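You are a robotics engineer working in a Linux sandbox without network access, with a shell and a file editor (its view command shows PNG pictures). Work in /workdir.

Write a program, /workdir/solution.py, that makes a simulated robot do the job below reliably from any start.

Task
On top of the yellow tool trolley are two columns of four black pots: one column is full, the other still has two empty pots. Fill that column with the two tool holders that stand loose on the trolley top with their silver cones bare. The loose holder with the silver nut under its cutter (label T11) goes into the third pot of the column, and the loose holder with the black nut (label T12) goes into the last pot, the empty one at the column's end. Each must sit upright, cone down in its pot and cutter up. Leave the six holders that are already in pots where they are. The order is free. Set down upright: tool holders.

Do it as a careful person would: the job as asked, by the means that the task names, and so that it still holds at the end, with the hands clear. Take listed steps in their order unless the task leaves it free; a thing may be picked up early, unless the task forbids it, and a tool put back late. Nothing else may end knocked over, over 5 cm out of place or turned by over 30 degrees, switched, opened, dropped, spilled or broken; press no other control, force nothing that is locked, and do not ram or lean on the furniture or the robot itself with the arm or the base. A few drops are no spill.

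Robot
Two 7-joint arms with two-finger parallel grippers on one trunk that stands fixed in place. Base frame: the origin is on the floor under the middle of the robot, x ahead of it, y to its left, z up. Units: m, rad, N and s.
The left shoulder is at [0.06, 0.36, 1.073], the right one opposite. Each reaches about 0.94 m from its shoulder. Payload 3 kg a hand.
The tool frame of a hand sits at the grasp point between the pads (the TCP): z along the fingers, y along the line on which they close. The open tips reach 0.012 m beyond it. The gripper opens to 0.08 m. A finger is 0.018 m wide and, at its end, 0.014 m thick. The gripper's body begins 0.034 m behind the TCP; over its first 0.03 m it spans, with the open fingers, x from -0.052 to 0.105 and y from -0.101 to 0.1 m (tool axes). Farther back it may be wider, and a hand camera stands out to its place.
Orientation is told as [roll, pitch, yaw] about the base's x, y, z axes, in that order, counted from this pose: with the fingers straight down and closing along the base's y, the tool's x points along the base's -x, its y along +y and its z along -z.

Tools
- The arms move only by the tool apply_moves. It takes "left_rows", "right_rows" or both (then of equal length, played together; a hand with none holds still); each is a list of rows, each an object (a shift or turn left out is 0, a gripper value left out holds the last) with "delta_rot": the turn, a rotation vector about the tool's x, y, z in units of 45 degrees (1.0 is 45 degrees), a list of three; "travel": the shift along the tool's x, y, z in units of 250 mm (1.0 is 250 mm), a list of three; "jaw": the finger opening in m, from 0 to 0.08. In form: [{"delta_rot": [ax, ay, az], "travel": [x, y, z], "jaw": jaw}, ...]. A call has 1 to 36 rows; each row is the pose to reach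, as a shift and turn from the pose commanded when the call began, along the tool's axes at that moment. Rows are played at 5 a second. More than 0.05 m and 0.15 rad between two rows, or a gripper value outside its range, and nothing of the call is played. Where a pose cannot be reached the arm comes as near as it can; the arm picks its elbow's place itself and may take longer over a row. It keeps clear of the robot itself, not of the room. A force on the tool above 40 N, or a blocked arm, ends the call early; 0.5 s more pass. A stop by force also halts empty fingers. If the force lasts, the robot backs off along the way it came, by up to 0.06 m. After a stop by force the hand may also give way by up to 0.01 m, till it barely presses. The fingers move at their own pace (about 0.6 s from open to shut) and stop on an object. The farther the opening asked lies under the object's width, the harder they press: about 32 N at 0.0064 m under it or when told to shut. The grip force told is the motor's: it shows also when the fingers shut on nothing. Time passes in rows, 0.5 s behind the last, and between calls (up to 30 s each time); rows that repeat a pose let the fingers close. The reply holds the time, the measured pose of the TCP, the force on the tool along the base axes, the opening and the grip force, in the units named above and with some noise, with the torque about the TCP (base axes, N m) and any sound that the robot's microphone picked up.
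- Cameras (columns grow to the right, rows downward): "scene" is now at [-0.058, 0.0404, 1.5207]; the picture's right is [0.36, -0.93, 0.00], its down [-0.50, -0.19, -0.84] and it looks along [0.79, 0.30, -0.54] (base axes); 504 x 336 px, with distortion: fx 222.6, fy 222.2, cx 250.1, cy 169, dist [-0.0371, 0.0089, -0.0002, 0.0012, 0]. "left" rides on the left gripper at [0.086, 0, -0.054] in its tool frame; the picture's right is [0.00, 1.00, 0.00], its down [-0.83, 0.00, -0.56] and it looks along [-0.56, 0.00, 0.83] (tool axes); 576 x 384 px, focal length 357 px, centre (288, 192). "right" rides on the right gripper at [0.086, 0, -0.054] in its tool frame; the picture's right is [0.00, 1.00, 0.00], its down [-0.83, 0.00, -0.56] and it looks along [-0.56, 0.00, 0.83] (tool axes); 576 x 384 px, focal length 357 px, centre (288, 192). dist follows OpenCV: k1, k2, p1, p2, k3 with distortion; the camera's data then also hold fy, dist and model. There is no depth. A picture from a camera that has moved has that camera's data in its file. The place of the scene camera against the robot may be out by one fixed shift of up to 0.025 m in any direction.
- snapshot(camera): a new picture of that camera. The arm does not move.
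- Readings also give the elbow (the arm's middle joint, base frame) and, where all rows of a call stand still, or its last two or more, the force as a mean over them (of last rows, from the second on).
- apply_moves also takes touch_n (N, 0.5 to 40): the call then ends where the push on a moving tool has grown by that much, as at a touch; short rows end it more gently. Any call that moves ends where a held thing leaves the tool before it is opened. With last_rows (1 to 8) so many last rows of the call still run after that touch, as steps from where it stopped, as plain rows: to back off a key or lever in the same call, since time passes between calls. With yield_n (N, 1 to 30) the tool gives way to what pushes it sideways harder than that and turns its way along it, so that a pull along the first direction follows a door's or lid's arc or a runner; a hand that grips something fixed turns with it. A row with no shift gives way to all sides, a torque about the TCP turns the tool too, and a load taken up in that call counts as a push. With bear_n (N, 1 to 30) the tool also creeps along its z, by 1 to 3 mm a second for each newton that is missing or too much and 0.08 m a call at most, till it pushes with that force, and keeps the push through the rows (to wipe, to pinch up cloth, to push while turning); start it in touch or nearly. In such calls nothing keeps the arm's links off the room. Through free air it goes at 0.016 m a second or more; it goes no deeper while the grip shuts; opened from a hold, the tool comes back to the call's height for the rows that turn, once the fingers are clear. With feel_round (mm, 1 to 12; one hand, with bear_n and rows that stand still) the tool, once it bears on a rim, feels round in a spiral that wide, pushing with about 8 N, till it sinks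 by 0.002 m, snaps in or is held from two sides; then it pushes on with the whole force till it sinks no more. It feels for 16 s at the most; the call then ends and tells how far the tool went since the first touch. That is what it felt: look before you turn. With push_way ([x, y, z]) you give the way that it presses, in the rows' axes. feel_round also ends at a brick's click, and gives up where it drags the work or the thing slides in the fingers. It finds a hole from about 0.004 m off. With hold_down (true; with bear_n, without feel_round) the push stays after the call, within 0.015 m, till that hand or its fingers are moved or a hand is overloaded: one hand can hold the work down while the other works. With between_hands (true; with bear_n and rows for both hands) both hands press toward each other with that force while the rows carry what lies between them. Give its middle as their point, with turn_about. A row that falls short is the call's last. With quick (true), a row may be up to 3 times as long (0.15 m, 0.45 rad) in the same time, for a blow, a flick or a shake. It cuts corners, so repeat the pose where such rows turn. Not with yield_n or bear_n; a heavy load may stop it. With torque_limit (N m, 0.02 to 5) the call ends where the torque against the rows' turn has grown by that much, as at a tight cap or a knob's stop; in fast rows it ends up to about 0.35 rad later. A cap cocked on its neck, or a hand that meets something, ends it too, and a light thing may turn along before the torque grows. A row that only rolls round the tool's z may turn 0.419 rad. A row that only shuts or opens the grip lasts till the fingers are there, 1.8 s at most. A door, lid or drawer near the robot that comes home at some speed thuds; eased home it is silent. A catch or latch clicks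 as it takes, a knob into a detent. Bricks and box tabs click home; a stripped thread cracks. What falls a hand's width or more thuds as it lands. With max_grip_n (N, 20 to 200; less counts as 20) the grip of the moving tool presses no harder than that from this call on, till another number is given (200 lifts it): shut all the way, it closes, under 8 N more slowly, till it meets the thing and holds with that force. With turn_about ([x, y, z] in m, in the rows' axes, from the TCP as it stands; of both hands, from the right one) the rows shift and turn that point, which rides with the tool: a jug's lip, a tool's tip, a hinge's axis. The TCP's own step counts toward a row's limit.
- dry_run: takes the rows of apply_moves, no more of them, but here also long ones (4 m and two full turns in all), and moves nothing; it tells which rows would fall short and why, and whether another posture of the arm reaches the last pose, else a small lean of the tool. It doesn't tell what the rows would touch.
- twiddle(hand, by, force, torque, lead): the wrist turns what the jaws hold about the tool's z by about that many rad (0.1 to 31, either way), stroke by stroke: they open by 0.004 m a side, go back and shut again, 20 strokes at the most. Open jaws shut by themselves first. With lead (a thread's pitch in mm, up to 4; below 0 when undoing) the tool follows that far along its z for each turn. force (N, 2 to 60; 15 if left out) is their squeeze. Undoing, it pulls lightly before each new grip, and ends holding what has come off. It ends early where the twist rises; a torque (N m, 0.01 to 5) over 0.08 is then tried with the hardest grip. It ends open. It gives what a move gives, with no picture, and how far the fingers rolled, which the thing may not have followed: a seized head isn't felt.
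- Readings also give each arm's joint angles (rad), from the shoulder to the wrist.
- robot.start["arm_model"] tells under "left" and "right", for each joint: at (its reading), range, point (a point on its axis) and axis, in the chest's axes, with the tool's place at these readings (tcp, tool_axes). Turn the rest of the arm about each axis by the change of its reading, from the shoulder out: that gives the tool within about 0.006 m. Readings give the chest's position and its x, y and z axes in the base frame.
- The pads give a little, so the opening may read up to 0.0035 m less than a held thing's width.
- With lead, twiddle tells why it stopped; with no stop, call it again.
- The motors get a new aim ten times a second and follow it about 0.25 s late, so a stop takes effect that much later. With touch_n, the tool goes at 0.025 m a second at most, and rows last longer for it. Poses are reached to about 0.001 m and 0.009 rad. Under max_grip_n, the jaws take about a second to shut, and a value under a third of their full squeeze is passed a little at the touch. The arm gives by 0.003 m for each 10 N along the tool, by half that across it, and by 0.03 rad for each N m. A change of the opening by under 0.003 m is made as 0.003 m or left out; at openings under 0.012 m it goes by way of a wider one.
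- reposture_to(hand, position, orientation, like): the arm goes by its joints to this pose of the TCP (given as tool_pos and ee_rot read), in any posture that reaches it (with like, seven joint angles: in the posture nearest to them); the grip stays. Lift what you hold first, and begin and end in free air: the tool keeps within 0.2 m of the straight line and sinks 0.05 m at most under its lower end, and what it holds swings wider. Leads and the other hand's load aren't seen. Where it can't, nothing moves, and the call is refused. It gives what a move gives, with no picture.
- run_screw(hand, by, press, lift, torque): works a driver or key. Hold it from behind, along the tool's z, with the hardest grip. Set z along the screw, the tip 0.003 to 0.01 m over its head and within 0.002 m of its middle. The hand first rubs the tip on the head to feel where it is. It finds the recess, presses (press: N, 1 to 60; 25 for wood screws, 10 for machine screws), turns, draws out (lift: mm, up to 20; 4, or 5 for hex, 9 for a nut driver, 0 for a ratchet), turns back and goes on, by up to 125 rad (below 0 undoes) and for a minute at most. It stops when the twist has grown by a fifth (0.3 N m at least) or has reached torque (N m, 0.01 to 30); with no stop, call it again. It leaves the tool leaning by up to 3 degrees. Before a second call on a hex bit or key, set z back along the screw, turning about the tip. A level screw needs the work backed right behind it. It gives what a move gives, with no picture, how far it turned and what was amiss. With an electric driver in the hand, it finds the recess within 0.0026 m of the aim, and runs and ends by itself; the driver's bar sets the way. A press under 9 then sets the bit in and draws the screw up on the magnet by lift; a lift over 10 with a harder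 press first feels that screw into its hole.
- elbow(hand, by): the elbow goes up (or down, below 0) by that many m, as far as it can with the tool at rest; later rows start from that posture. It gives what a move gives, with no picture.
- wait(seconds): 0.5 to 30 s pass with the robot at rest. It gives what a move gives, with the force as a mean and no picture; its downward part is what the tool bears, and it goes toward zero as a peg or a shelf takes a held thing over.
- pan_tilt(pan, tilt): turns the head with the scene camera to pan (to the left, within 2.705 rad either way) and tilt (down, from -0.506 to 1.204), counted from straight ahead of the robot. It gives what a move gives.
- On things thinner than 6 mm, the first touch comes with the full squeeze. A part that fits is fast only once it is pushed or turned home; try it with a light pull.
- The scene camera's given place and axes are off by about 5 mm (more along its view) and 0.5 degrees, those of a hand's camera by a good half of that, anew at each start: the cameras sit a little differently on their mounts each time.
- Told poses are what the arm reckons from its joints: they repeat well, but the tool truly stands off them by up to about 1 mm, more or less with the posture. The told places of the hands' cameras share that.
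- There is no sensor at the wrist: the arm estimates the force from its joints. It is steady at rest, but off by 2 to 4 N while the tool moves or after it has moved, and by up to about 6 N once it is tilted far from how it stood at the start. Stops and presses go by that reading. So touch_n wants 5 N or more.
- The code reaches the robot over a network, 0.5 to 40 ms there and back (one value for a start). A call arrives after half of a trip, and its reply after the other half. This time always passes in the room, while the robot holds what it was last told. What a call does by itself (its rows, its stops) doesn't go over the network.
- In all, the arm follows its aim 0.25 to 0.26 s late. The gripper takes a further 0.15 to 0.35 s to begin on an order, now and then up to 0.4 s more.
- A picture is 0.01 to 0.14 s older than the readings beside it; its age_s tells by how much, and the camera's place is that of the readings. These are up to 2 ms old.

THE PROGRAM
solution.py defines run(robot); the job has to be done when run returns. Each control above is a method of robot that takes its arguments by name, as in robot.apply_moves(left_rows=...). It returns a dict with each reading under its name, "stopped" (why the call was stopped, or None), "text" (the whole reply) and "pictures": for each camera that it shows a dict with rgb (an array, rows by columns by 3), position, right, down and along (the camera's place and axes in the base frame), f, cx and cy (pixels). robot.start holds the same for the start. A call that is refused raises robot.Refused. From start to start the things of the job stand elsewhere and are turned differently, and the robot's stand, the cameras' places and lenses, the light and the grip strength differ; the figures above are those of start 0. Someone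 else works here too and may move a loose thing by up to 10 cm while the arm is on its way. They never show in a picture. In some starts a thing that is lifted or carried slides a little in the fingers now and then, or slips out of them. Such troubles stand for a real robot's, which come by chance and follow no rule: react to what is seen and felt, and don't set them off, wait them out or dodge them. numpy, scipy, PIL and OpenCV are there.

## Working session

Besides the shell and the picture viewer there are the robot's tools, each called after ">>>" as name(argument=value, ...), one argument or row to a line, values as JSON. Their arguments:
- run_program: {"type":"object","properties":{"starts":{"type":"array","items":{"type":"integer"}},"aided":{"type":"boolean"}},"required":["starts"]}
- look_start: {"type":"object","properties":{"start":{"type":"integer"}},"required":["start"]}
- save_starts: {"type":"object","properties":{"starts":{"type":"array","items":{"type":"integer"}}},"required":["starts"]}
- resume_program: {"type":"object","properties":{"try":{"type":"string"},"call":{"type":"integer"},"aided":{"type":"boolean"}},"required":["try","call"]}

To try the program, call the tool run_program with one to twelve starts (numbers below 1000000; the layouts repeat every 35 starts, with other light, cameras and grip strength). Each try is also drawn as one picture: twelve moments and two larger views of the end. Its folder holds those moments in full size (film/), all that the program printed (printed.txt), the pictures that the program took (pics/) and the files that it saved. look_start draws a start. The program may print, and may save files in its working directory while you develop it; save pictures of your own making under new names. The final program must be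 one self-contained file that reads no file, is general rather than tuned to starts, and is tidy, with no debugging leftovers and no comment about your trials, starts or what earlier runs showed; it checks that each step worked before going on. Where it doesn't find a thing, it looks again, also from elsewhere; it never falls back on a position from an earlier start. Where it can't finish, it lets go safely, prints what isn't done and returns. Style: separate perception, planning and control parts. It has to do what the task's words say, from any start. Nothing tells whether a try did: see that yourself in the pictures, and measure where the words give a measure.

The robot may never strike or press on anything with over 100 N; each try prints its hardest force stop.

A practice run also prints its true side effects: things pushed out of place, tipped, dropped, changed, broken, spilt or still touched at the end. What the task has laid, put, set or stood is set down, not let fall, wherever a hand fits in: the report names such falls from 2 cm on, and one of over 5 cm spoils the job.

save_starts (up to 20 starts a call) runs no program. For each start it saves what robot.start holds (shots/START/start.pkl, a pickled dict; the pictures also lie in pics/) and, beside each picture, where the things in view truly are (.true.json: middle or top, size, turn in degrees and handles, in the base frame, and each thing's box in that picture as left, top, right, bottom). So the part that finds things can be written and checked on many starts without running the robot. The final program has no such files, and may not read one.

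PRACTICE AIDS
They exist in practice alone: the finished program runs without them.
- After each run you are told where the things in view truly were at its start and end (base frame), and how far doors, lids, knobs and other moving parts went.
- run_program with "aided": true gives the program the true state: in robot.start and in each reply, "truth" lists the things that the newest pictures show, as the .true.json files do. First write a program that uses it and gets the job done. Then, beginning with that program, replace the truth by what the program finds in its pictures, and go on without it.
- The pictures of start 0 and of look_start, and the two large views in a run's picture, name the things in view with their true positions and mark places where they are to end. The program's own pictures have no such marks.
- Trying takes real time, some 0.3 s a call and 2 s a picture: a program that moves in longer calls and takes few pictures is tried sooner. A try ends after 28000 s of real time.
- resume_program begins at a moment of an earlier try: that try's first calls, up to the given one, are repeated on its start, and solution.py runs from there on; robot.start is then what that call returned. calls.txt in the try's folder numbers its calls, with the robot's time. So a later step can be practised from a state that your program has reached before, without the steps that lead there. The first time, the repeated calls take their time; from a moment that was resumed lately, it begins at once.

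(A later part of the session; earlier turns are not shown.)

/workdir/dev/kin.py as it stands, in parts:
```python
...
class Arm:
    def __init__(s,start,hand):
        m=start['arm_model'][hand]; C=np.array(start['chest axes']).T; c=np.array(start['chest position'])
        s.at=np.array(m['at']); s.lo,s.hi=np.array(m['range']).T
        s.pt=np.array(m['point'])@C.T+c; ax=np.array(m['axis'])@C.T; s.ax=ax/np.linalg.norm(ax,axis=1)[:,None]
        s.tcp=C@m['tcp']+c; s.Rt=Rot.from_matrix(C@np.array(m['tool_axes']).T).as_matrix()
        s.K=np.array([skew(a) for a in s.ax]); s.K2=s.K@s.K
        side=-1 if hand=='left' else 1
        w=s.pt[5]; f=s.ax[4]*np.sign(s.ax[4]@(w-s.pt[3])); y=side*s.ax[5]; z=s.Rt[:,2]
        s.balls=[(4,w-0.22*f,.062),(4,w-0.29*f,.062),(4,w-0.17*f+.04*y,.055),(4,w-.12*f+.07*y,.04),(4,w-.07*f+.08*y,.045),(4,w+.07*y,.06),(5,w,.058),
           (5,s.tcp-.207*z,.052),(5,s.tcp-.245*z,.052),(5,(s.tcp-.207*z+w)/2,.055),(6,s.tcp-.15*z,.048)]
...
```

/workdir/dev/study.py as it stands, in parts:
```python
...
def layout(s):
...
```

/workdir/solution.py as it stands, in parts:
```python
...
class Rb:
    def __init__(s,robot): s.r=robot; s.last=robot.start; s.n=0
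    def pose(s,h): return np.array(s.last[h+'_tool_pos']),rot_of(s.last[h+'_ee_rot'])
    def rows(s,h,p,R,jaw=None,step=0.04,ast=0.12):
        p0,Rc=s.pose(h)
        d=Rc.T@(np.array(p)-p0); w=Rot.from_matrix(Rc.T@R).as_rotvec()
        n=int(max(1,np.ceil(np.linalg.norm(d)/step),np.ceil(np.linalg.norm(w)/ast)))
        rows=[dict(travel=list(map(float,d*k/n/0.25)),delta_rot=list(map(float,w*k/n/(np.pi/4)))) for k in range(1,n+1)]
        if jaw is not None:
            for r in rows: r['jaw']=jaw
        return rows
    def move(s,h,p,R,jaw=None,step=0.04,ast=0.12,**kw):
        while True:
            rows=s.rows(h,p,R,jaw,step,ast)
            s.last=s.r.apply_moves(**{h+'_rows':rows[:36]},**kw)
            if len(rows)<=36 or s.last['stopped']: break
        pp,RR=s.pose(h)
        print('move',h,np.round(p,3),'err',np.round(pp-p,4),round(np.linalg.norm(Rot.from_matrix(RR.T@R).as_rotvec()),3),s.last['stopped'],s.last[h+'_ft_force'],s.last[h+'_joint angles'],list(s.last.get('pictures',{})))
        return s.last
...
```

View /workdir/dev/m.png

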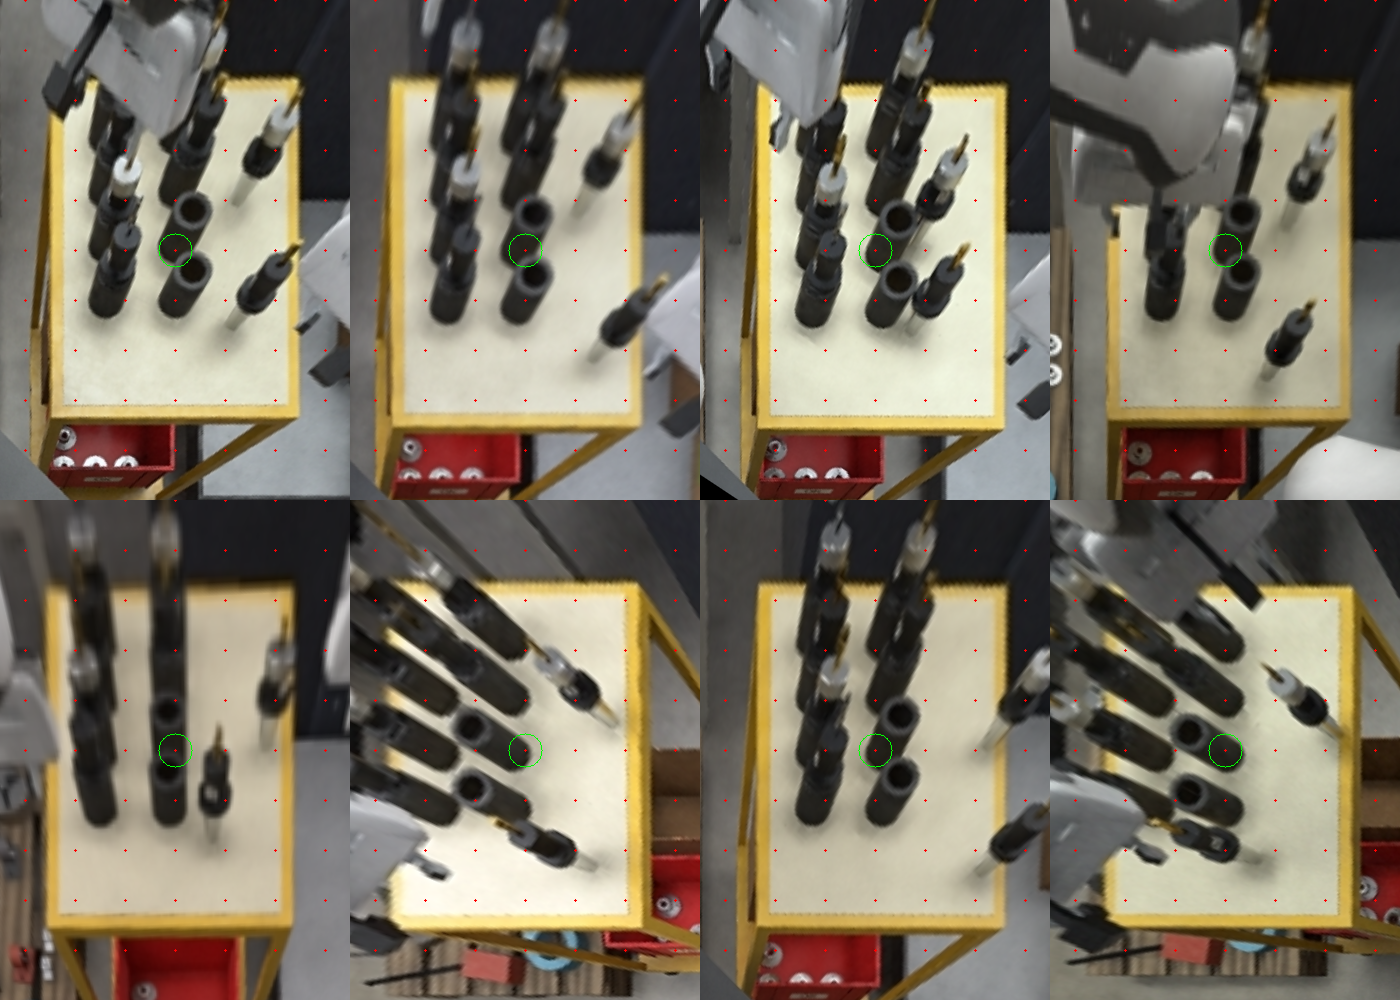

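```bash
cd /workdir; cat > src/00_head.py <<'E'
"""Put the two loose tool holders into the two empty pots on the tool trolley.

Parts: shapes and geometry, perception, planning, control, and the job itself.
All places are in the robot's base frame, in metres and radians.
"""
from dataclasses import dataclass, field, replace

import cv2
import numpy as np
from scipy import ndimage
from scipy.spatial.transform import Rotation

# ======================================================================================
# Shapes and geometry
# ======================================================================================

HANDS = ("left", "right")
UP = np.array([0.0, 0.0, 1.0])
FINGERS_DOWN = np.diag([-1.0, 1.0, -1.0])

POT_HEIGHT, POT_RADIUS, BORE_RADIUS = 0.070, 0.034, 0.024
POT_PITCH, COLUMN_PITCH = 0.110, 0.140
SEAT_HEIGHT = 0.005                     # a seated holder's tip above the trolley top
NUT_LOW, NUT_HIGH, NUT_RADIUS = 0.106, 0.128, 0.023
FLANGE_LOW, FLANGE_HIGH, FLANGE_RADIUS = 0.065, 0.081, 0.031
HOLDER_LENGTH = {"T11": 0.158, "T12": 0.167, "racked": 0.187}


@dataclass
class Body:
    """A solid of revolution: a "pot", or a holder of kind "T11", "T12" or "racked"."""
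    kind: str
    foot: np.ndarray
    axis: np.ndarray = field(default_factory=UP.copy)

    @property
    def parts(self):
        """(name, lower height, upper height, lower radius, upper radius), foot first."""
        if self.kind == "pot":
            return [("pot", 0.0, POT_HEIGHT, POT_RADIUS, POT_RADIUS)]
        return [("cone", 0.0, FLANGE_LOW, 0.0127, 0.021),
                ("flange", FLANGE_LOW, FLANGE_HIGH, FLANGE_RADIUS, FLANGE_RADIUS),
                ("neck", FLANGE_HIGH, NUT_LOW, 0.0195, 0.0195),
                ("nut", NUT_LOW, NUT_HIGH, NUT_RADIUS, NUT_RADIUS),
                ("cutter", NUT_HIGH, HOLDER_LENGTH.get(self.kind, 0.167), 0.007, 0.007)]

    @property
    def lean(self):
        return float(np.arccos(np.clip(self.axis[2], -1.0, 1.0)))

    def at(self, height):
        return self.foot + height * self.axis

    def moved(self, pose):
        return replace(self, foot=pose.p + pose.R @ self.foot, axis=pose.R @ self.axis)


@dataclass
class Pose:
    """A place and a turn; the columns of R are the frame's axes."""
    p: np.ndarray
    R: np.ndarray

    def inverse(self):
        return Pose(-self.R.T @ self.p, self.R.T)

    def shifted(self, by):
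        return Pose(self.p + by, self.R)

    def backed(self, by):
        return self.shifted(-by * self.R[:, 2])

    def towards(self, other, share):
        return Pose(self.p + share * (other.p - self.p),
                    turn(share * turn_between(self.R, other.R)) @ self.R)


def unit(v):
    return v / np.maximum(np.linalg.norm(v, axis=-1, keepdims=True), 1e-12)


def turn(vector):
    return Rotation.from_rotvec(vector).as_matrix()


def turn_between(start, end):
    """The rotation vector, in the outer frame, that takes one turn to another."""
    return Rotation.from_matrix(end @ np.swapaxes(start, -1, -2)).as_rotvec()


def turn_onto(a, b):
    """The smallest turn that lays direction a on direction b."""
    normal = np.cross(a, b)
    return turn(unit(normal) * np.arctan2(np.linalg.norm(normal), a @ b))


def tool_turn(heading, tilt):
    """Fingers tilted from straight down toward a heading, the camera beneath them."""
    return turn(heading * UP) @ turn([0.0, -tilt, 0.0]) @ FINGERS_DOWN


E
cat > src/20_planning.py <<'E'
# ======================================================================================
# Planning
# ======================================================================================

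STAND_OFF = 0.07            # the hand's last look is from this far back along its fingers
GOOD_CLEARANCE = 0.025      # more room than this earns a route nothing
LEAST_CLEARANCE = 0.003
HEADINGS = np.radians(np.arange(-180, 180, 7.5))
POSTURES = np.array([[0.0, 0.2, 0.0, 2.0, 0.0, 0.8, 0.0],
                     [-0.8, 0.6, 1.1, 2.0, -0.6, 0.6, 0.0],
                     [0.8, 0.5, -0.6, 2.0, 0.6, 0.6, 0.0]])


def hand_balls():
    """Balls (x, y, z, radius) in the tool frame that cover the open hand and its camera."""
    balls = [(x, y, z, 0.011) for y in np.linspace(-0.091, 0.091, 11)
             for x in (-0.011, 0.011) for z in (-0.044, -0.088)]
    balls += [(0.0, y, -0.066, 0.022) for y in np.linspace(-0.08, 0.08, 7)]
    for side in (-1, 1):
        balls += [(0.0, side * 0.047, 0.002, 0.011), (0.0, side * 0.052, -0.012, 0.012),
                  (0.0, side * 0.056, -0.028, 0.013), (0.0, side * 0.066, -0.125, 0.027)]
    balls += [(-0.041, 0.0, -0.055, 0.017), (-0.041, 0.0, -0.073, 0.017),
              (0.093, 0.0, -0.067, 0.021), (0.07, 0.0, -0.078, 0.008),
              (0.05, 0.0, -0.086, 0.008), (0.0, 0.0, -0.105, 0.036), (0.0, 0.0, -0.15, 0.048)]
    return np.array(balls)


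HAND_BALLS = hand_balls()


def holder_balls(holder):
    """Balls (x, y, z, radius) that cover a holder."""
    sizes = [(0.01, 0.017), (0.03, 0.019), (0.05, 0.022), (0.073, 0.032), (0.117, 0.026)]
    return np.array([[*holder.at(height), radius] for height, radius in sizes])


class Obstacles:
    """The trolley top and the bodies on it."""

    def __init__(self, top, bodies):
        self.top, self.bodies = top, bodies

    def clearance(self, centres, radii):
        """The least gap from each set of balls, shaped (sets, balls, 3), to any obstacle."""
        gap = centres[..., 2] - self.top
        for body in self.bodies:
            offset = centres - body.foot
            height = offset @ body.axis
            radial = np.sqrt(np.maximum((offset * offset).sum(-1) - height ** 2, 0.0))
            near = radial < 0.16
            height, radial, least = height[near], radial[near], gap[near]
            for _, low, high, r_low, r_high in body.parts:
                aside = radial - max(r_low, r_high)
                beyond = np.maximum(low - height, height - high)
                outside = np.hypot(np.maximum(aside, 0.0), np.maximum(beyond, 0.0))
                least = np.minimum(least, outside + np.minimum(np.maximum(aside, beyond), 0.0))
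            gap[near] = least
        return (gap - radii).min(-1)

    def tool_clearance(self, places, turns, balls):
        centres = places[:, None] + balls[..., :3] @ turns.transpose(0, 2, 1)
        return self.clearance(centres, balls[..., 3])


class ArmModel:
    """Kinematics of one arm, for many postures at once."""
    TURN_WEIGHT = 0.3       # metres of error that count like one radian

    def __init__(self, start, hand):
        model = start["arm_model"][hand]
        chest = Pose(np.array(start["chest position"]), np.array(start["chest axes"]).T)
        self.hand = hand
        self.rest = np.array(model["at"])
        self.low, self.high = np.array(model["range"]).T + [[0.03], [-0.03]]
        self.low[3] = 0.5                                   # the elbow is straight here
        self.points = np.array(model["point"]) @ chest.R.T + chest.p
        self.axes = unit(np.array(model["axis"]) @ chest.R.T)
        self.cross = np.cross(np.eye(3), self.axes[:, None])
        self.tool = Pose(chest.p + chest.R @ model["tcp"],
                         Rotation.from_matrix(chest.R @ np.array(model["tool_axes"]).T).as_matrix())
        self.shoulder = self.points[0]
        wrist = self.points[5]
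        back = self.axes[4] * np.sign(self.axes[4] @ (self.points[3] - wrist))
        fork = self.axes[5] * (-1.0 if hand == "left" else 1.0)
        knuckle = self.tool.backed(0.207).p
        self.balls = [(4, wrist + along * back + aside * fork, radius) for along, aside, radius in
                      [(0.36, 0.0, 0.065), (0.29, 0.0, 0.06), (0.22, 0.0, 0.06), (0.17, 0.04, 0.053),
                       (0.12, 0.07, 0.04), (0.07, 0.08, 0.043), (0.0, 0.07, 0.058)]]
        self.balls += [(5, wrist, 0.056), (5, (wrist + knuckle) / 2, 0.053), (5, knuckle, 0.05),
                       (5, self.tool.backed(0.245).p, 0.052)]

    def _links(self, q):
        R, t, links = np.eye(3), np.zeros(3), []
        for angle, cross, point in zip((q - self.rest).T, self.cross, self.points):
            angle = angle[:, None, None]
            turned = R @ (np.eye(3) + np.sin(angle) * cross + (1 - np.cos(angle)) * (cross @ cross))
            R, t = turned, t + R @ point - turned @ point
            links.append((R, t))
        return links

    def _error(self, q, places, turns):
        links = self._links(q)
        R, t = links[-1]
        tcp = R @ self.tool.p + t
        error = np.hstack([places - tcp, self.TURN_WEIGHT * turn_between(R @ self.tool.R, turns)])
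        axes = np.stack([R @ axis for (R, _), axis in zip(links, self.axes)], 1)
        pivots = np.stack([R @ point + t for (R, t), point in zip(links, self.points)], 1)
        rates = np.concatenate([np.cross(axes, tcp[:, None] - pivots), self.TURN_WEIGHT * axes], 2)
        return error, rates

    def solve(self, q, places, turns, rounds, centring=0.0):
        """Postures near q that reach the poses, and by how much each falls short."""
        for count in range(rounds):
            error, rates = self._error(q, places, turns)
            error *= np.minimum(1.0, 0.1 / (np.linalg.norm(error, axis=1, keepdims=True) + 1e-9))
            pull = np.maximum(self.low + 0.4 - q, 0.0) - np.maximum(q - self.high + 0.4, 0.0)
            pull *= centring * (count < rounds - 8) * (np.arange(7) != 3)
            jacobian = rates.transpose(0, 2, 1)
            wanted = error[..., None] - jacobian @ pull[..., None]
            step = pull + (rates @ np.linalg.solve(jacobian @ rates + 1e-4 * np.eye(6), wanted))[..., 0]
            step *= np.minimum(1.0, 0.4 / (np.abs(step).max(1, keepdims=True) + 1e-9))
            q = np.clip(q + step, self.low, self.high)
        return q, np.linalg.norm(self._error(q, places, turns)[0], axis=1)

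    def clearance(self, q, obstacles):
        links = self._links(q)
        centres = np.stack([links[i][0] @ centre + links[i][1] for i, centre, _ in self.balls], 1)
        return obstacles.clearance(centres, np.array([radius for _, _, radius in self.balls]))

    def strain(self, q):
        """0 for an easy posture, rising to 1 at a joint's limit or with the elbow dropped."""
        margin = np.minimum(q - self.low, self.high - q).min(1)
        R, t = self._links(q)[2]
        elbow_rise = (R @ self.points[3] + t)[:, 2] - self.shoulder[2]
        return np.clip(np.maximum(1 - margin / 0.3, -elbow_rise / 0.1), 0.0, 1.0)

    def options(self, poses, obstacles):
        """(score, pose, posture) for every way to stand at one of the poses and back off it."""
        places, turns = stacked(poses)
        room = np.min([obstacles.tool_clearance(places - back * turns[..., 2], turns, HAND_BALLS)
                       for back in (0.0, STAND_OFF / 2, STAND_OFF)], 0)
        index = np.repeat(np.flatnonzero(room > LEAST_CLEARANCE), len(POSTURES))
        if not len(index):
            return []
        seeds = np.resize(POSTURES, (len(index), 7))
        q, short = self.solve(seeds, places[index], turns[index], 36, centring=0.3)
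        room = np.minimum(room[index], self.clearance(q, obstacles))
        score = merit(room, self.strain(q))
        return [(score[k], poses[index[k]], q[k])
                for k in np.flatnonzero((short < 0.001) & (room > LEAST_CLEARANCE))]

    def follow(self, q, routes, obstacles, loads=None):
        """Play routes of equal length from postures q, as the arm's rows would.

        loads maps the number of a leg to the balls that the hand carries on it.
        Gives the last postures, the least clearances (-1 if out of reach) and the strains.
        """
        room, strain = np.full(len(q), np.inf), np.zeros(len(q))
        for leg in range(len(routes[0]) - 1):
            p0, R0 = stacked([route[leg] for route in routes])
            p1, R1 = stacked([route[leg + 1] for route in routes])
            spin = turn_between(R0, R1)
            sweep = np.linalg.norm(p1 - p0, axis=1) + 0.15 * np.linalg.norm(spin, axis=1)
            for share in np.linspace(0.0, 1.0, int(sweep.max() / 0.025) + 2)[1:]:
                places, turns = p0 + share * (p1 - p0), turn(share * spin) @ R0
                q, short = self.solve(q, places, turns, 3)
                gaps = [room, np.where(short < 0.002, np.inf, -1.0), self.clearance(q, obstacles),
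                        obstacles.tool_clearance(places, turns, HAND_BALLS)]
                if loads and leg in loads:
                    gaps.append(obstacles.tool_clearance(places, turns, loads[leg]))
                room, strain = np.min(gaps, 0), np.maximum(strain, self.strain(q))
        return q, room, strain


def stacked(poses):
    return np.array([pose.p for pose in poses]), np.array([pose.R for pose in poses])


def merit(room, strain):
    return np.minimum(room, GOOD_CLEARANCE) - 0.006 * strain


@dataclass
class Grip:
    """How the hand takes a holder by its nut."""
    tilt: float             # between the fingers and the holder's axis
    height: float           # of the grasp point above the cone's tip
    drawback: float         # in metres of clearance; a shallow grip has more

    def pose(self, holder, heading):
        return Pose(holder.at(self.height), turn_onto(UP, holder.axis) @ tool_turn(heading, self.tilt))


def grips_for(holder):
    """A steep hand must keep its palm above the cutter; a flat one lets the cutter pass."""
    grips = [Grip(np.radians(tilt), 0.118, drawback)
             for tilt, drawback in [(50, 0.0), (57, 0.001), (65, 0.003)]]
    if holder.kind == "T11":
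        grips += [Grip(np.radians(tilt), height, drawback) for tilt, height, drawback in
                  [(43, 0.121, 0.002), (35, 0.125, 0.006), (25, 0.127, 0.008), (10, 0.128, 0.010)]]
    return grips


def seat_poses(held, seat):
    """Tool poses, one a heading, that stand a held holder (in the tool frame) upright on a seat."""
    level = turn_onto(FINGERS_DOWN @ held.axis, UP) @ FINGERS_DOWN
    turns = [turn(heading * UP) @ level for heading in HEADINGS]
    return [Pose(seat - R @ held.foot, R) for R in turns]


def raised(pose, height):
    return pose.shifted(max(height - pose.p[2], 0.0) * UP)


def withdrawal(pose, top):
    """From a pose at a holder back along the fingers, then up over everything."""
    back = pose.backed(STAND_OFF)
    return [pose, back, raised(back, top + 0.27)]


def carries(start, seated, top, shoulder):
    """Ways from a pose to a seated pose: up, across by a middle pose, down, and away."""
    routes = []
    for height, pull in [(0.225, 0.0), (0.24, 0.06), (0.335, 0.0), (0.335, 0.06)]:
        lifted, above = raised(start, top + height), raised(seated, top + height)
        middle = lifted.towards(above, 0.5)
        middle = middle.shifted(pull * unit((shoulder - middle.p) * [1, 1, 0]))
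        routes.append([start, lifted, middle, above] + withdrawal(seated, top))
    return routes


def best_carry(arm, starts, obstacles):
    """The best of the carries for starts of (merit, posture, pose, seated pose, held, drawback).

    Gives (score, clearance, number of the start, route), or None.
    """
    found = [(k, route) for k, (_, _, pose, seated, _, _) in enumerate(starts)
             for route in carries(pose, seated, obstacles.top, arm.shoulder)]
    if not found:
        return None
    index, routes = np.array([k for k, _ in found]), [route for _, route in found]
    merits, postures, _, _, helds, drawbacks = zip(*starts)
    load = np.array([holder_balls(held) for held in helds])[index]
    q0 = np.array(postures)[index]
    q1, room, strain = arm.follow(q0, routes, obstacles, {1: load, 2: load})
    length = np.array([np.linalg.norm(np.diff(stacked(route)[0], axis=0), axis=1).sum() for route in routes])
    score = (np.minimum(merit(room, strain), np.array(merits)[index]) - np.array(drawbacks)[index]
             - 0.004 * length - 0.0007 * np.linalg.norm(q1 - q0, axis=1))
    best = int(np.argmax(np.where(room > LEAST_CLEARANCE, score, -np.inf)))
    return (score[best], room[best], index[best], routes[best]) if room[best] > LEAST_CLEARANCE else None


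@dataclass
class Transfer:
    """A checked way to take a holder to a seat."""
    score: float
    room: float
    hand: str
    grip: Grip
    grasp: Pose
    hover: Pose
    posture: np.ndarray     # at the hover pose


def plan_transfer(arm, holder, seat, obstacles, count=14):
    """The best transfer of a holder with one arm, or None."""
    starts, details = [], []
    for grip in grips_for(holder):
        picks = arm.options([grip.pose(holder, heading) for heading in HEADINGS], obstacles)
        if not picks:
            continue
        held = holder.moved(picks[0][1].inverse())
        places = arm.options(seat_poses(held, seat), obstacles)
        if not places:
            continue
        postures = np.array([q for _, _, q in picks])
        ways_in = [withdrawal(pose, obstacles.top) for _, pose, _ in picks]
        hovering, room, strain = arm.follow(postures, ways_in, obstacles)
        merits = np.where(room > LEAST_CLEARANCE, np.minimum(merit(room, strain), [s for s, _, _ in picks]), -1.0)
        travel = np.linalg.norm(postures[:, None] - np.array([q for _, _, q in places]), axis=2)
        promise = np.minimum(merits[:, None], [s for s, _, _ in places]) - 0.002 * travel
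        for _ in range(count):
            i, j = np.unravel_index(np.argmax(promise), promise.shape)
            if promise[i, j] < -0.5:
                break
            starts.append((merits[i], postures[i], picks[i][1], places[j][1], held, grip.drawback))
            details.append((grip, picks[i][1], ways_in[i][-1], hovering[i]))
            promise[i] -= 0.001
            promise[:, j] -= 0.001
            promise[i, j] = -1.0
    best = best_carry(arm, starts, obstacles)
    return best and Transfer(best[0], best[1], arm.hand, *details[best[2]])


def plan_carry(arm, posture, pose, held, seat, obstacles):
    """The best route from where the arm stands to seat what it holds, or None."""
    places = {id(seated): seated for _, seated, _ in arm.options(seat_poses(held, seat), obstacles)}
    best = best_carry(arm, [(1.0, posture, pose, seated, held, 0.0) for seated in places.values()], obstacles)
    return best and best[3]


E
cat > dev/plantest.py <<'E'
import sys,pickle,time; sys.path.insert(0,'dev')
from study import layout,Z
exec(open('src/00_head.py').read()+open('src/20_planning.py').read())
def hd(R): return np.degrees(np.arctan2(-R[0,1],R[1,1]))
for s in map(int,sys.argv[1:]):
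    st=pickle.load(open(f'shots/{s}/start.pkl','rb')); arms={h:ArmModel(st,h) for h in HANDS}
    pots,loose,full,u,v=layout(s)
    B=lambda k,p,dz=0:Body(k,np.array([*p,Z+dz]))
    fixed=[B('pot',p) for p in pots+full]+[B('racked',p,.005) for p in full]
    line=f'{s:2d}'
    for k,kind in enumerate(['T11','T12']):
        t0=time.process_time()
        ob=Obstacles(Z,fixed+([B('T12',loose[1])] if k==0 else [B('T11',pots[0],.005)]))
        for h in HANDS:
            t=plan_transfer(arms[h],B(kind,loose[k]),np.array([*pots[k],Z+.005]),ob)
            line+=f' | {kind} {h[0]} '+('-' if t is None else f'{t.score*1e3:.0f} room {t.room*1e3:.0f} t{np.degrees(t.grip.tilt):.0f} h{hd(t.grasp.R):.0f}')
        line+=f' ({time.process_time()-t0:.1f}s)'
    print(line,flush=True)
E
export OMP_NUM_THREADS=1; python3 dev/plantest.py $(seq 0 12) > /tmp/a & python3 dev/plantest.py $(seq 13 24) >/tmp/b; wait; cat /tmp/a /tmp/b
```

```text
 0 | T11 l 22 room 30 t50 h53 | T11 r - (1.7s) | T12 l 22 room 30 t50 h53 | T12 r 23 room 30 t50 h68 (1.5s)
 1 | T11 l - | T11 r 23 room 30 t50 h68 (1.9s) | T12 l 22 room 30 t50 h-15 | T12 r 22 room 30 t50 h75 (1.5s)
 2 | T11 l 17 room 27 t43 h82 | T11 r - (1.9s) | T12 l 23 room 30 t50 h75 | T12 r 23 room 30 t50 h112 (1.4s)
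 3 | T11 l 20 room 27 t43 h82 | T11 r - (2.0s) | T12 l 22 room 30 t50 h68 | T12 r 22 room 30 t50 h75 (1.5s)
 4 | T11 l 12 room 19 t43 h7 | T11 r - (1.1s) | T12 l 23 room 30 t50 h68 | T12 r 23 room 30 t50 h112 (1.4s)
 5 | T11 l 23 room 30 t50 h68 | T11 r - (1.8s) | T12 l 22 room 30 t50 h45 | T12 r 22 room 30 t50 h68 (1.4s)
 6 | T11 l 21 room 27 t43 h98 | T11 r - (1.8s) | T12 l 23 room 30 t50 h90 | T12 r 23 room 30 t50 h128 (1.2s)
 7 | T11 l - | T11 r 23 room 30 t50 h68 (1.7s) | T12 l 23 room 30 t50 h7 | T12 r 22 room 30 t50 h82 (1.4s)
 8 | T11 l - | T11 r 19 room 26 t50 h38 (1.4s) | T12 l 23 room 30 t50 h38 | T12 r 23 room 30 t50 h82 (1.3s)
 9 | T11 l 15 room 22 t43 h30 | T11 r - (1.3s) | T12 l 23 room 30 t50 h60 | T12 r 23 room 30 t50 h90 (1.3s)
10 | T11 l 17 room 27 t43 h68 | T11 r - (2.1s) | T12 l 23 room 30 t50 h75 | T12 r 23 room 30 t50 h98 (1.3s)
11 | T11 l 22 room 29 t50 h60 | T11 r - (1.8s) | T12 l 22 room 30 t50 h60 | T12 r 22 room 30 t50 h98 (1.4s)
12 | T11 l 17 room 23 t43 h-7 | T11 r - (1.6s) | T12 l 23 room 30 t50 h68 | T12 r 23 room 30 t50 h82 (1.2s)
13 | T11 l 22 room 30 t50 h7 | T11 r - (2.0s) | T12 l 22 room 30 t50 h-68 | T12 r - (1.0s)
14 | T11 l 19 room 27 t43 h-15 | T11 r - (2.0s) | T12 l 23 room 30 t50 h60 | T12 r 23 room 30 t50 h98 (1.5s)
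15 | T11 l 20 room 24 t50 h-0 | T11 r - (2.3s) | T12 l 22 room 30 t50 h60 | T12 r 22 room 30 t50 h75 (1.6s)
16 | T11 l 1 room 4 t50 h22 | T11 r - (0.8s) | T12 l 23 room 30 t50 h60 | T12 r 23 room 30 t50 h105 (1.4s)
17 | T11 l 22 room 29 t50 h22 | T11 r - (1.9s) | T12 l 22 room 30 t50 h53 | T12 r 22 room 30 t50 h68 (1.5s)
18 | T11 l 21 room 35 t50 h-0 | T11 r - (1.9s) | T12 l 22 room 30 t50 h53 | T12 r 22 room 30 t50 h82 (1.4s)
19 | T11 l 21 room 30 t50 h82 | T11 r - (1.9s) | T12 l 23 room 30 t50 h60 | T12 r 23 room 30 t50 h75 (1.3s)
20 | T11 l 22 room 30 t50 h15 | T11 r - (2.1s) | T12 l 23 room 30 t50 h-60 | T12 r - (0.9s)
21 | T11 l 20 room 25 t43 h68 | T11 r - (1.9s) | T12 l 23 room 30 t50 h60 | T12 r 22 room 30 t50 h75 (1.4s)
22 | T11 l - | T11 r 22 room 27 t50 h38 (1.4s) | T12 l 23 room 30 t50 h30 | T12 r 22 room 30 t50 h68 (1.4s)
23 | T11 l 21 room 27 t43 h82 | T11 r - (1.8s) | T12 l 23 room 30 t50 h68 | T12 r 23 room 30 t50 h98 (1.3s)
24 | T11 l 21 room 30 t50 h60 | T11 r - (1.8s) | T12 l 23 room 30 t50 h90 | T12 r 23 room 30 t50 h105 (1.2s)
```

```bash
cd /workdir; cat >> src/20_planning.py <<'E'
CAMERA_MOUNT = Pose(np.array([0.086, 0.0, -0.054]), turn([0.0, -0.597, 0.0]) @ turn(np.pi / 2 * UP))


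def plan_view(arm, posture, pose, target, swing, distance, obstacles):
    """A pose from which the hand camera sees the target as steeply as the arm's reach allows.

    swing turns the view away from the line between shoulder and target.
    """
    outward = np.arctan2(*(target - arm.shoulder)[1::-1])
    poses = []
    for pitch in np.radians([22, 30, 38, 46, 54]):
        for heading in (outward + swing, outward + swing / 2):
            R = tool_turn(heading, pitch - 0.597)
            poses.append(Pose(target - distance * R @ CAMERA_MOUNT.R[:, 2] - R @ CAMERA_MOUNT.p, R))
    _, room, strain = arm.follow(np.tile(posture, (len(poses), 1)), [[pose, p] for p in poses], obstacles)
    fit = np.flatnonzero((room > 0.03) & (strain < 0.6))
    return poses[fit[0]] if len(fit) else None


def parking_pose(hand):
    side = 1.0 if hand == "left" else -1.0
    return Pose(np.array([0.38, side * 0.50, 1.22]), tool_turn(0.0, 0.0))


E
cat > dev/aided.py <<'E'
import pickle
class Hand:
    def __init__(self, rig, name):
        self.rig, self.name = rig, name
        self.arm = ArmModel(rig.robot.start, name)
    def read(self, key): return np.array(self.rig.readings[f"{self.name}_{key}"])
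    @property
    def pose(self): return Pose(self.read("tool_pos"), Rotation.from_euler("xyz", self.read("ee_rot")).as_matrix() @ FINGERS_DOWN)
    @property
    def posture(self): return self.read("joint angles")
    def rows(self, poses):
        here=self.pose
        return [{"travel": (here.R.T @ (p.p - here.p) / 0.25).tolist(), "delta_rot": (here.R.T @ turn_between(here.R, p.R) / (np.pi / 4)).tolist()} for p in poses]
    def move(self, *route, step=0.04, jaw=None, **options):
        poses=[]; last=self.pose
        for goal in route:
            n=int(max(np.linalg.norm(goal.p-last.p)/step, np.linalg.norm(turn_between(last.R,goal.R))/(3*step)))+1
            poses+=[last.towards(goal,(k+1)/n) for k in range(n)]; last=goal
        for k in range(0,len(poses),36):
            rows=self.rows(poses[k:k+36])
            if jaw is not None: rows[0]['jaw']=jaw
            self.rig.readings=self.rig.robot.apply_moves(**{self.name+'_rows':rows},**options)
            if self.rig.readings['stopped']: break
        self.say('move',route[-1])
        return self.rig.readings['stopped']
    def say(self,what,goal=None):
        r=self.rig.readings; p=self.pose
        print(r['time_s'],what,self.name,p.p.round(4),'' if goal is None else ((p.p-goal.p)*1e3).round(1),'' if goal is None else turn_between(goal.R,p.R).round(3),r['stopped'],'F',self.read('ft_force'),'M',self.read('moment'),'w',self.read('gripper_width'),self.read('grip_force'),'q',self.posture.tolist(), r.get('sound',''),[l for l in r['text'].split('\n') if not l.startswith(('left_','right_','time','chest','head','left joints','right joints'))])
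    def jaw(self,w):
        self.rig.readings=self.rig.robot.apply_moves(**{self.name+'_rows':[{'jaw':w}]+[{}]*2}); self.say('jaw')
class Rig:
    def __init__(self,robot):
        self.robot,self.readings=robot,robot.start; self.hands={h:Hand(self,h) for h in HANDS}; self.log=[]
    def look(self,cam,tag):
        r=self.robot.snapshot(camera=cam)
        self.log.append(dict(tag=tag,cam=cam,pic=r['pictures'][cam],truth=r['truth'],readings={k:v for k,v in self.readings.items() if k not in('pictures','arm_model')}))
        return r['truth']
def find(truth,kind):
    L={'T11':(0.158),'T12':0.167}[kind]
    c=[t for t in truth if 'centre' in t and abs(t['size'][2]-L)<0.001 and not any(np.linalg.norm(np.array(t['centre'][:2])-p)<0.01 for p in FULL)]
    return c[0] if c else None
def run(robot):
    rig=Rig(robot)
    try: job(rig)
    finally: pickle.dump(rig.log,open('log.pkl','wb'))
def job(rig):
    global FULL
    robot=rig.robot; Z=0.779
    for h in rig.hands.values(): h.move(raised(h.pose,1.2),parking_pose(h.name))
    rig.readings=robot.pan_tilt(pan=0.0,tilt=0.75)
    truth=rig.look('scene','scene')
    pots=[np.array(t['top'][:2]) for t in truth if 'top' in t]
    yaw=np.radians([t['yaw'] for t in truth if 'top' in t][0]); u=np.array([np.cos(yaw),np.sin(yaw)]); v=np.array([u[1],-u[0]])
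    pots.sort(key=lambda p:p@u)
    FULL=[pots[0]-0.11*u,pots[0]-0.22*u]+[pots[1]-0.11*k*u+0.14*v for k in range(4)]
    B=lambda k,p,dz=0:Body(k,np.array([*p[:2],Z+dz]))
    fixed=[B('pot',p) for p in pots+FULL]+[B('racked',p,.005) for p in FULL]
    loose={k:B(k,find(truth,k)['centre']) for k in ('T11','T12')}
    for h in rig.hands.values():
        for swing in (-0.6,0.6):
            p=plan_view(h.arm,h.posture,h.pose,np.array([*pots[0],Z+.05]),swing,0.5,Obstacles(Z,fixed))
            if p is None: print('no view'); continue
            h.move(p); rig.look(h.name,'survey')
        h.move(parking_pose(h.name))
    for kind,pot in zip(loose,pots):
      for attempt in range(3):
        seat=np.array([*pot,Z+.005])
        ob=Obstacles(Z,fixed+[b for k,b in loose.items() if k!=kind])
        t=max(filter(None,[plan_transfer(h.arm,loose[kind],seat,ob) for h in rig.hands.values()]),key=lambda t:t.score)
        h=rig.hands[t.hand]; print(kind,t.hand,t.room,t.grip,t.posture.round(3))
        rig.readings=robot.reposture_to(hand=h.name,position=t.hover.p.tolist(),orientation=Rotation.from_matrix(t.hover.R@FINGERS_DOWN).as_euler('xyz').tolist(),like=t.posture.tolist()); h.say('reposture',t.hover)
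        rig.look(h.name,'hover '+kind)
        h.move(t.grasp.backed(STAND_OFF))
        c=find(rig.look(h.name,'pre '+kind),kind) or find(rig.look('scene','scene2'),kind)
        if np.linalg.norm(np.array(c['centre'][:2])-loose[kind].foot[:2])>0.004:
            print('MOVED',kind,loose[kind].foot,c); loose[kind]=B(kind,c['centre']); h.move(t.hover,raised(t.hover,1.15),parking_pose(h.name)); continue
        h.move(t.grasp,step=0.015); h.move(t.grasp)
        print(find(rig.look(h.name,'at '+kind),kind))
        h.jaw(0.0)
        print(find(rig.look(h.name,'gripped '+kind),kind))
        held=loose[kind].moved(h.pose.inverse())
        route=plan_carry(h.arm,h.posture,h.pose,held,seat,ob)
        if route is None: print('NO CARRY'); return
        print(robot.dry_run(**{h.name+'_rows':h.rows(route[1:])})['text'])
        h.move(route[1],step=0.02)
        print(find(rig.look(h.name,'lifted '+kind),kind), held.moved(h.pose).at(HOLDER_LENGTH[kind]/2))
        h.move(route[2],route[3],step=0.025)
        h.move(route[4].shifted(0.085*UP))
        print(find(rig.look(h.name,'above '+kind),kind), held.moved(h.pose).at(HOLDER_LENGTH[kind]/2),pot)
        if h.read('gripper_width')<0.02: print('LOST'); rig.look('scene','lost'); return
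        h.move(route[4].shifted(-0.008*UP),step=0.005,touch_n=8)
        print('gap',h.pose.p-route[4].p)
        print(find(rig.look(h.name,'seated '+kind),kind))
        h.jaw(0.08)
        h.move(h.pose.backed(STAND_OFF),step=0.02)
        print(find(rig.look(h.name,'after '+kind),kind))
        h.move(route[6],raised(route[6],1.15),parking_pose(h.name))
        loose[kind]=B(kind,pot,.005)
        break
E
cat src/00_head.py src/20_planning.py dev/aided.py > solution.py; python3 -c "
exec(open('solution.py').read()); print(CAMERA_MOUNT.R.round(3))"
```

```text
[[ 0.    -0.827 -0.562]
 [ 1.     0.     0.   ]
 [ 0.    -0.562  0.827]]
```

>>> run_program(
  starts=[0],
  aided=true,
)

```text
start 0: the program ran to its end; ended at 41 s after 30 calls; force stops 0; side effects: none; picture: runs/004_start0/film.png
truly, at the start (base frame, m): tool holder middle [0.898, 0.235, 0.858], turned 70.0 degrees; tool trolley pot top [0.774, 0.251, 0.784], turned -135.0 degrees; tool holder middle [0.742, 0.011, 0.863], turned 80.0 degrees; tool trolley pot top [0.696, 0.173, 0.784], turned -135.0 degrees; tool holder middle [0.597, 0.272, 0.877], turned -135.0 degrees; tool holder middle [0.675, 0.35, 0.872], turned -135.0 degrees; tool holder middle [0.753, 0.428, 0.868], turned -135.0 degrees; tool holder middle [0.852, 0.329, 0.863], turned -135.0 degrees; tool holder middle [0.831, 0.506, 0.863], turned -135.0 degrees
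truly, at the end (base frame, m): tool holder middle [0.742, 0.011, 0.863], turned 80.0 degrees; tool holder middle [0.852, 0.329, 0.863], turned -135.0 degrees; tool holder middle [0.675, 0.35, 0.872], turned -135.0 degrees; tool holder middle [0.753, 0.428, 0.868], turned -135.0 degrees; tool holder middle [0.93, 0.407, 0.881], turned -135.0 degrees; tool holder middle [0.831, 0.506, 0.863], turned -135.0 degrees
p(tilt=np.float64(0.8726646259971648), height=0.118, drawback=0.0) [ 0.91   1.145 -1.117  1.065  0.156  0.974  1.229]
31.4 reposture left [0.8658 0.1929 1.0491] [0.4 0.4 0.1] [-0.002  0.004  0.002] None F [ 0.6 -0.8  1.7] M [-0.19  0.28 -0.04] w 0.0799 0.2 q [0.897, 1.129, -1.089, 1.059, 0.124, 0.977, 1.241]  []
32.6 move left [0.8648 0.1928 0.9425] [-0.6  0.3  0.5] [-0.    -0.006 -0.006] None F [ 0.6 -1.4  1.5] M [-0.08  0.22  0.08] w 0.0799 0.0 q [0.906, 1.244, -1.04, 1.14, 0.129, 0.827, 1.34]  []
34.1 move left [0.8976 0.2346 0.8965] [-0.4 -0.4 -0.5] [ 0.    -0.002  0.003] None F [-0.1 -1.   3. ] M [-0.28  0.23 -0.02] w 0.0799 0.0 q [0.728, 1.368, -0.997, 0.93, 0.14, 0.834, 1.351]  []
34.9 move left [0.8982 0.2356 0.8967] [ 0.2  0.6 -0.3] [ 0.    -0.002  0.003] None F [-0.3 -1.1  2. ] M [-0.08  0.01 -0.01] w 0.0799 0.1 q [0.726, 1.368, -0.997, 0.929, 0.14, 0.834, 1.349]  []
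{'name': 'tool holder', 'centre': [0.898, 0.235, 0.858], 'size': [0.062, 0.062, 0.158], 'yaw': 70.0, 'tilt': 0, 'foot_top_z': [0.779, 0.937]}
36.4 jaw left [0.8986 0.2351 0.897 ]   None F [ 1.5 -1.6  3. ] M [-0.18  0.37  0.11] w 0.0479 32.2 q [0.719, 1.37, -0.993, 0.915, 0.14, 0.845, 1.342]  []
{'name': 'tool holder', 'centre': [0.898, 0.235, 0.858], 'size': [0.062, 0.062, 0.158], 'yaw': 70.0, 'tilt': 0, 'foot_top_z': [0.779, 0.937]}
every row is in reach
38.2 move left [0.8982 0.236  0.9786] [ -0.4   0.9 -25.4] [-0.002  0.    -0.002] stopped in row 5 (left hand): the held thing left the tool; the commanded pose is now the measured one F [ 1.3 -1.4  0.8] M [-0.06  0.17 -0.02] w 0.0 24.8 q [0.74, 1.244, -1.007, 0.944, 0.117, 0.908, 1.269]  ['stopped in row 5 (left hand): the held thing left the tool; the commanded pose is now the measured one']
{'name': 'tool holder', 'centre': [0.901, 0.233, 0.858], 'size': [0.062, 0.062, 0.158], 'yaw': 70.0, 'tilt': 2, 'foot_top_z': [0.778, 0.939]} [0.89759199 0.23580837 0.93960047]
40.5 move left [0.7743 0.2514 1.0037] [-0.2  0.  -0.3] [-0.002 -0.001  0.005] None F [ 0.8 -0.9  0.9] M [0.04 0.05 0.22] w 0.0 25.4 q [1.021, 1.108, -1.143, 1.274, 0.093, 1.271, 1.611]  []
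41.2 move left [0.7742 0.2512 0.9875] [-0.3 -0.2  0.5] [ 0.007  0.    -0.003] None F [ 1.  -0.3  1.1] M [-0.05  0.18  0.18] w 0.0 24.8 q [1.025, 1.127, -1.133, 1.292, 0.091, 1.244, 1.623]  []
{'name': 'tool holder', 'centre': [0.899, 0.235, 0.858], 'size': [0.062, 0.062, 0.158], 'yaw': 70.0, 'tilt': 0, 'foot_top_z': [0.779, 0.937]} [0.77371699 0.25109263 0.9484984 ] [0.774 0.251]
LOST
```

```bash
cd /workdir; ls runs runs/004_start0/pics | tr '\n' ' '; cut -c1-330 runs/004_start0/printed.txt | head -14; cat > dev/logm.py <<'E'
import sys,pickle,cv2,numpy as np
log=pickle.load(open(sys.argv[1]+'/log.pkl','rb')); pats=sys.argv[4:]
ims=[]
for e in log:
    if pats and not any(e['tag'].startswith(p) for p in pats): continue
    im=e['pic']['rgb'][:,:,::-1].copy(); im=cv2.copyMakeBorder(im,0,384-im.shape[0],0,576-im.shape[1],0)
    cv2.putText(im,e['tag']+' '+e['cam'],(5,18),0,0.6,(255,0,255),2); ims.append(im)
c=int(sys.argv[2])
while len(ims)%c: ims.append(np.zeros_like(ims[0]))
m=np.vstack([np.hstack(ims[i:i+c]) for i in range(0,len(ims),c)])
cv2.imwrite('dev/m.png',cv2.resize(m,None,fx=float(sys.argv[3]),fy=float(sys.argv[3]),interpolation=cv2.INTER_AREA))
E
python3 dev/logm.py runs/004_start0 3 0.9
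```

```text
runs: 003_start0 004_start0  runs/004_start0/pics: 000_left.json 000_left.png 000_right.json 000_right.png 000_scene.json 000_scene.png 005_scene.json 005_scene.png 007_left.json 007_left.png 010_left.json 010_left.png 014_right.json 014_right.png 016_right.json 016_right.png 021_left.json 021_left.png 023_left.json 023_left.png 026_left.json 026_left.png 028_left.json 028_left.png 032_left.json 032_left.png 035_left.json 035_left.png 036_scene.json 036_scene.png 2.4 move left [0.3801 0.4997 1.2193] [ 0.1 -0.3 -0.7] [-0.002 -0.005 -0.   ] None F [ 1.  -0.1  1.2] M [-0.02  0.07  0.16] w 0.0799 0.0 q [-0.133, -0.679, -0.199, 2.306, -0.122, 1.501, -0.279]  []
5.7 move right [ 0.3793 -0.5006  1.2197] [-0.7 -0.6 -0.3] [ 0.004 -0.002  0.002] None F [-0.5 -0.2  1.6] M [-0.05  0.32 -0.07] w 0.0799 0.0 q [0.052, -0.707, -0.328, 2.299, -0.208, 1.524, -0.192]  []
9.3 move left [0.6895 0.3285 1.2217] [-0.7 -0.8  0.1] [-0.     0.003 -0.002] None F [0.9 0.  1.1] M [-0.01  0.04  0.1 ] w 0.0799 0.2 q [0.113, 0.407, -0.024, 1.098, -0.124, 1.806, -0.682]  []
12.1 move left [0.6707 0.2019 1.2219] [0.  0.6 0.3] [ 0.003 -0.001  0.005] None F [ 1.  -0.9  1.1] M [0.2  0.28 0.1 ] w 0.0799 0.1 q [0.265, 0.405, -0.082, 1.101, 0.161, 1.806, 0.663]  []
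15.7 move left [0.383  0.5005 1.2186] [ 3.   0.5 -1.4] [ 0.     0.002 -0.009] None F [ 0.2 -0.5  0.2] M [-0.05 -0.1   0.07] w 0.0799 0.0 q [0.082, -0.702, -0.346, 2.293, -0.22, 1.522, -0.183]  []
19.9 move right [0.5731 0.1643 1.1748] [-0.4 -0.1 -0. ] [-0.001  0.003 -0.001] None F [ 0.3 -2.8  1. ] M [ 0.18  0.17 -0.09] w 0.0799 0.0 q [0.628, 0.653, 0.319, 0.894, -0.222, 1.564, 0.468]  []
21.6 move right [0.6582 0.0666 1.1742] [ 0.8  0.3 -0.6] [0.007 0.    0.002] None F [-1.8 -0.6  0.7] M [-0.13  0.05 -0.02] w 0.0799 0.0 q [0.401, 0.653, 0.38, 0.908, -0.202, 1.55, -0.309]  []
25.4 move right [ 0.3784 -0.5003  1.2227] [-1.6 -0.3  2.7] [ 0.    -0.007  0.   ] None F [-0.8  0.5  1.4] M [-0.19  0.05  0.05] w 0.0799 0.1 q [-0.222, -0.672, -0.138, 2.302, -0.084, 1.503, -0.325]  []
T11 left 0.029999999999999985 Grip(tilt=np.float64(0.8726646259971648), height=0.118, drawback=0.0) [ 0.91   1.145 -1.117  1.065  0.156  0.974  1.229]
31.4 reposture left [0.8658 0.1929 1.0491] [0.4 0.4 0.1] [-0.002  0.004  0.002] None F [ 0.6 -0.8  1.7] M [-0.19  0.28 -0.04] w 0.0799 0.2 q [0.897, 1.129, -1.089, 1.059, 0.124, 0.977, 1.241]  []
32.6 move left [0.8648 0.1928 0.9425] [-0.6  0.3  0.5] [-0.    -0.006 -0.006] None F [ 0.6 -1.4  1.5] M [-0.08  0.22  0.08] w 0.0799 0.0 q [0.906, 1.244, -1.04, 1.14, 0.129, 0.827, 1.34]  []
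34.1 move left [0.8976 0.2346 0.8965] [-0.4 -0.4 -0.5] [ 0.    -0.002  0.003] None F [-0.1 -1.   3. ] M [-0.28  0.23 -0.02] w 0.0799 0.0 q [0.728, 1.368, -0.997, 0.93, 0.14, 0.834, 1.351]  []
34.9 move left [0.8982 0.2356 0.8967] [ 0.2  0.6 -0.3] [ 0.    -0.002  0.003] None F [-0.3 -1.1  2. ] M [-0.08  0.01 -0.01] w 0.0799 0.1 q [0.726, 1.368, -0.997, 0.929, 0.14, 0.834, 1.349]  []
{'name': 'tool holder', 'centre': [0.898, 0.235, 0.858], 'size': [0.062, 0.062, 0.158], 'yaw': 70.0, 'tilt': 0, 'foot_top_z': [0.779, 0.937]}
```

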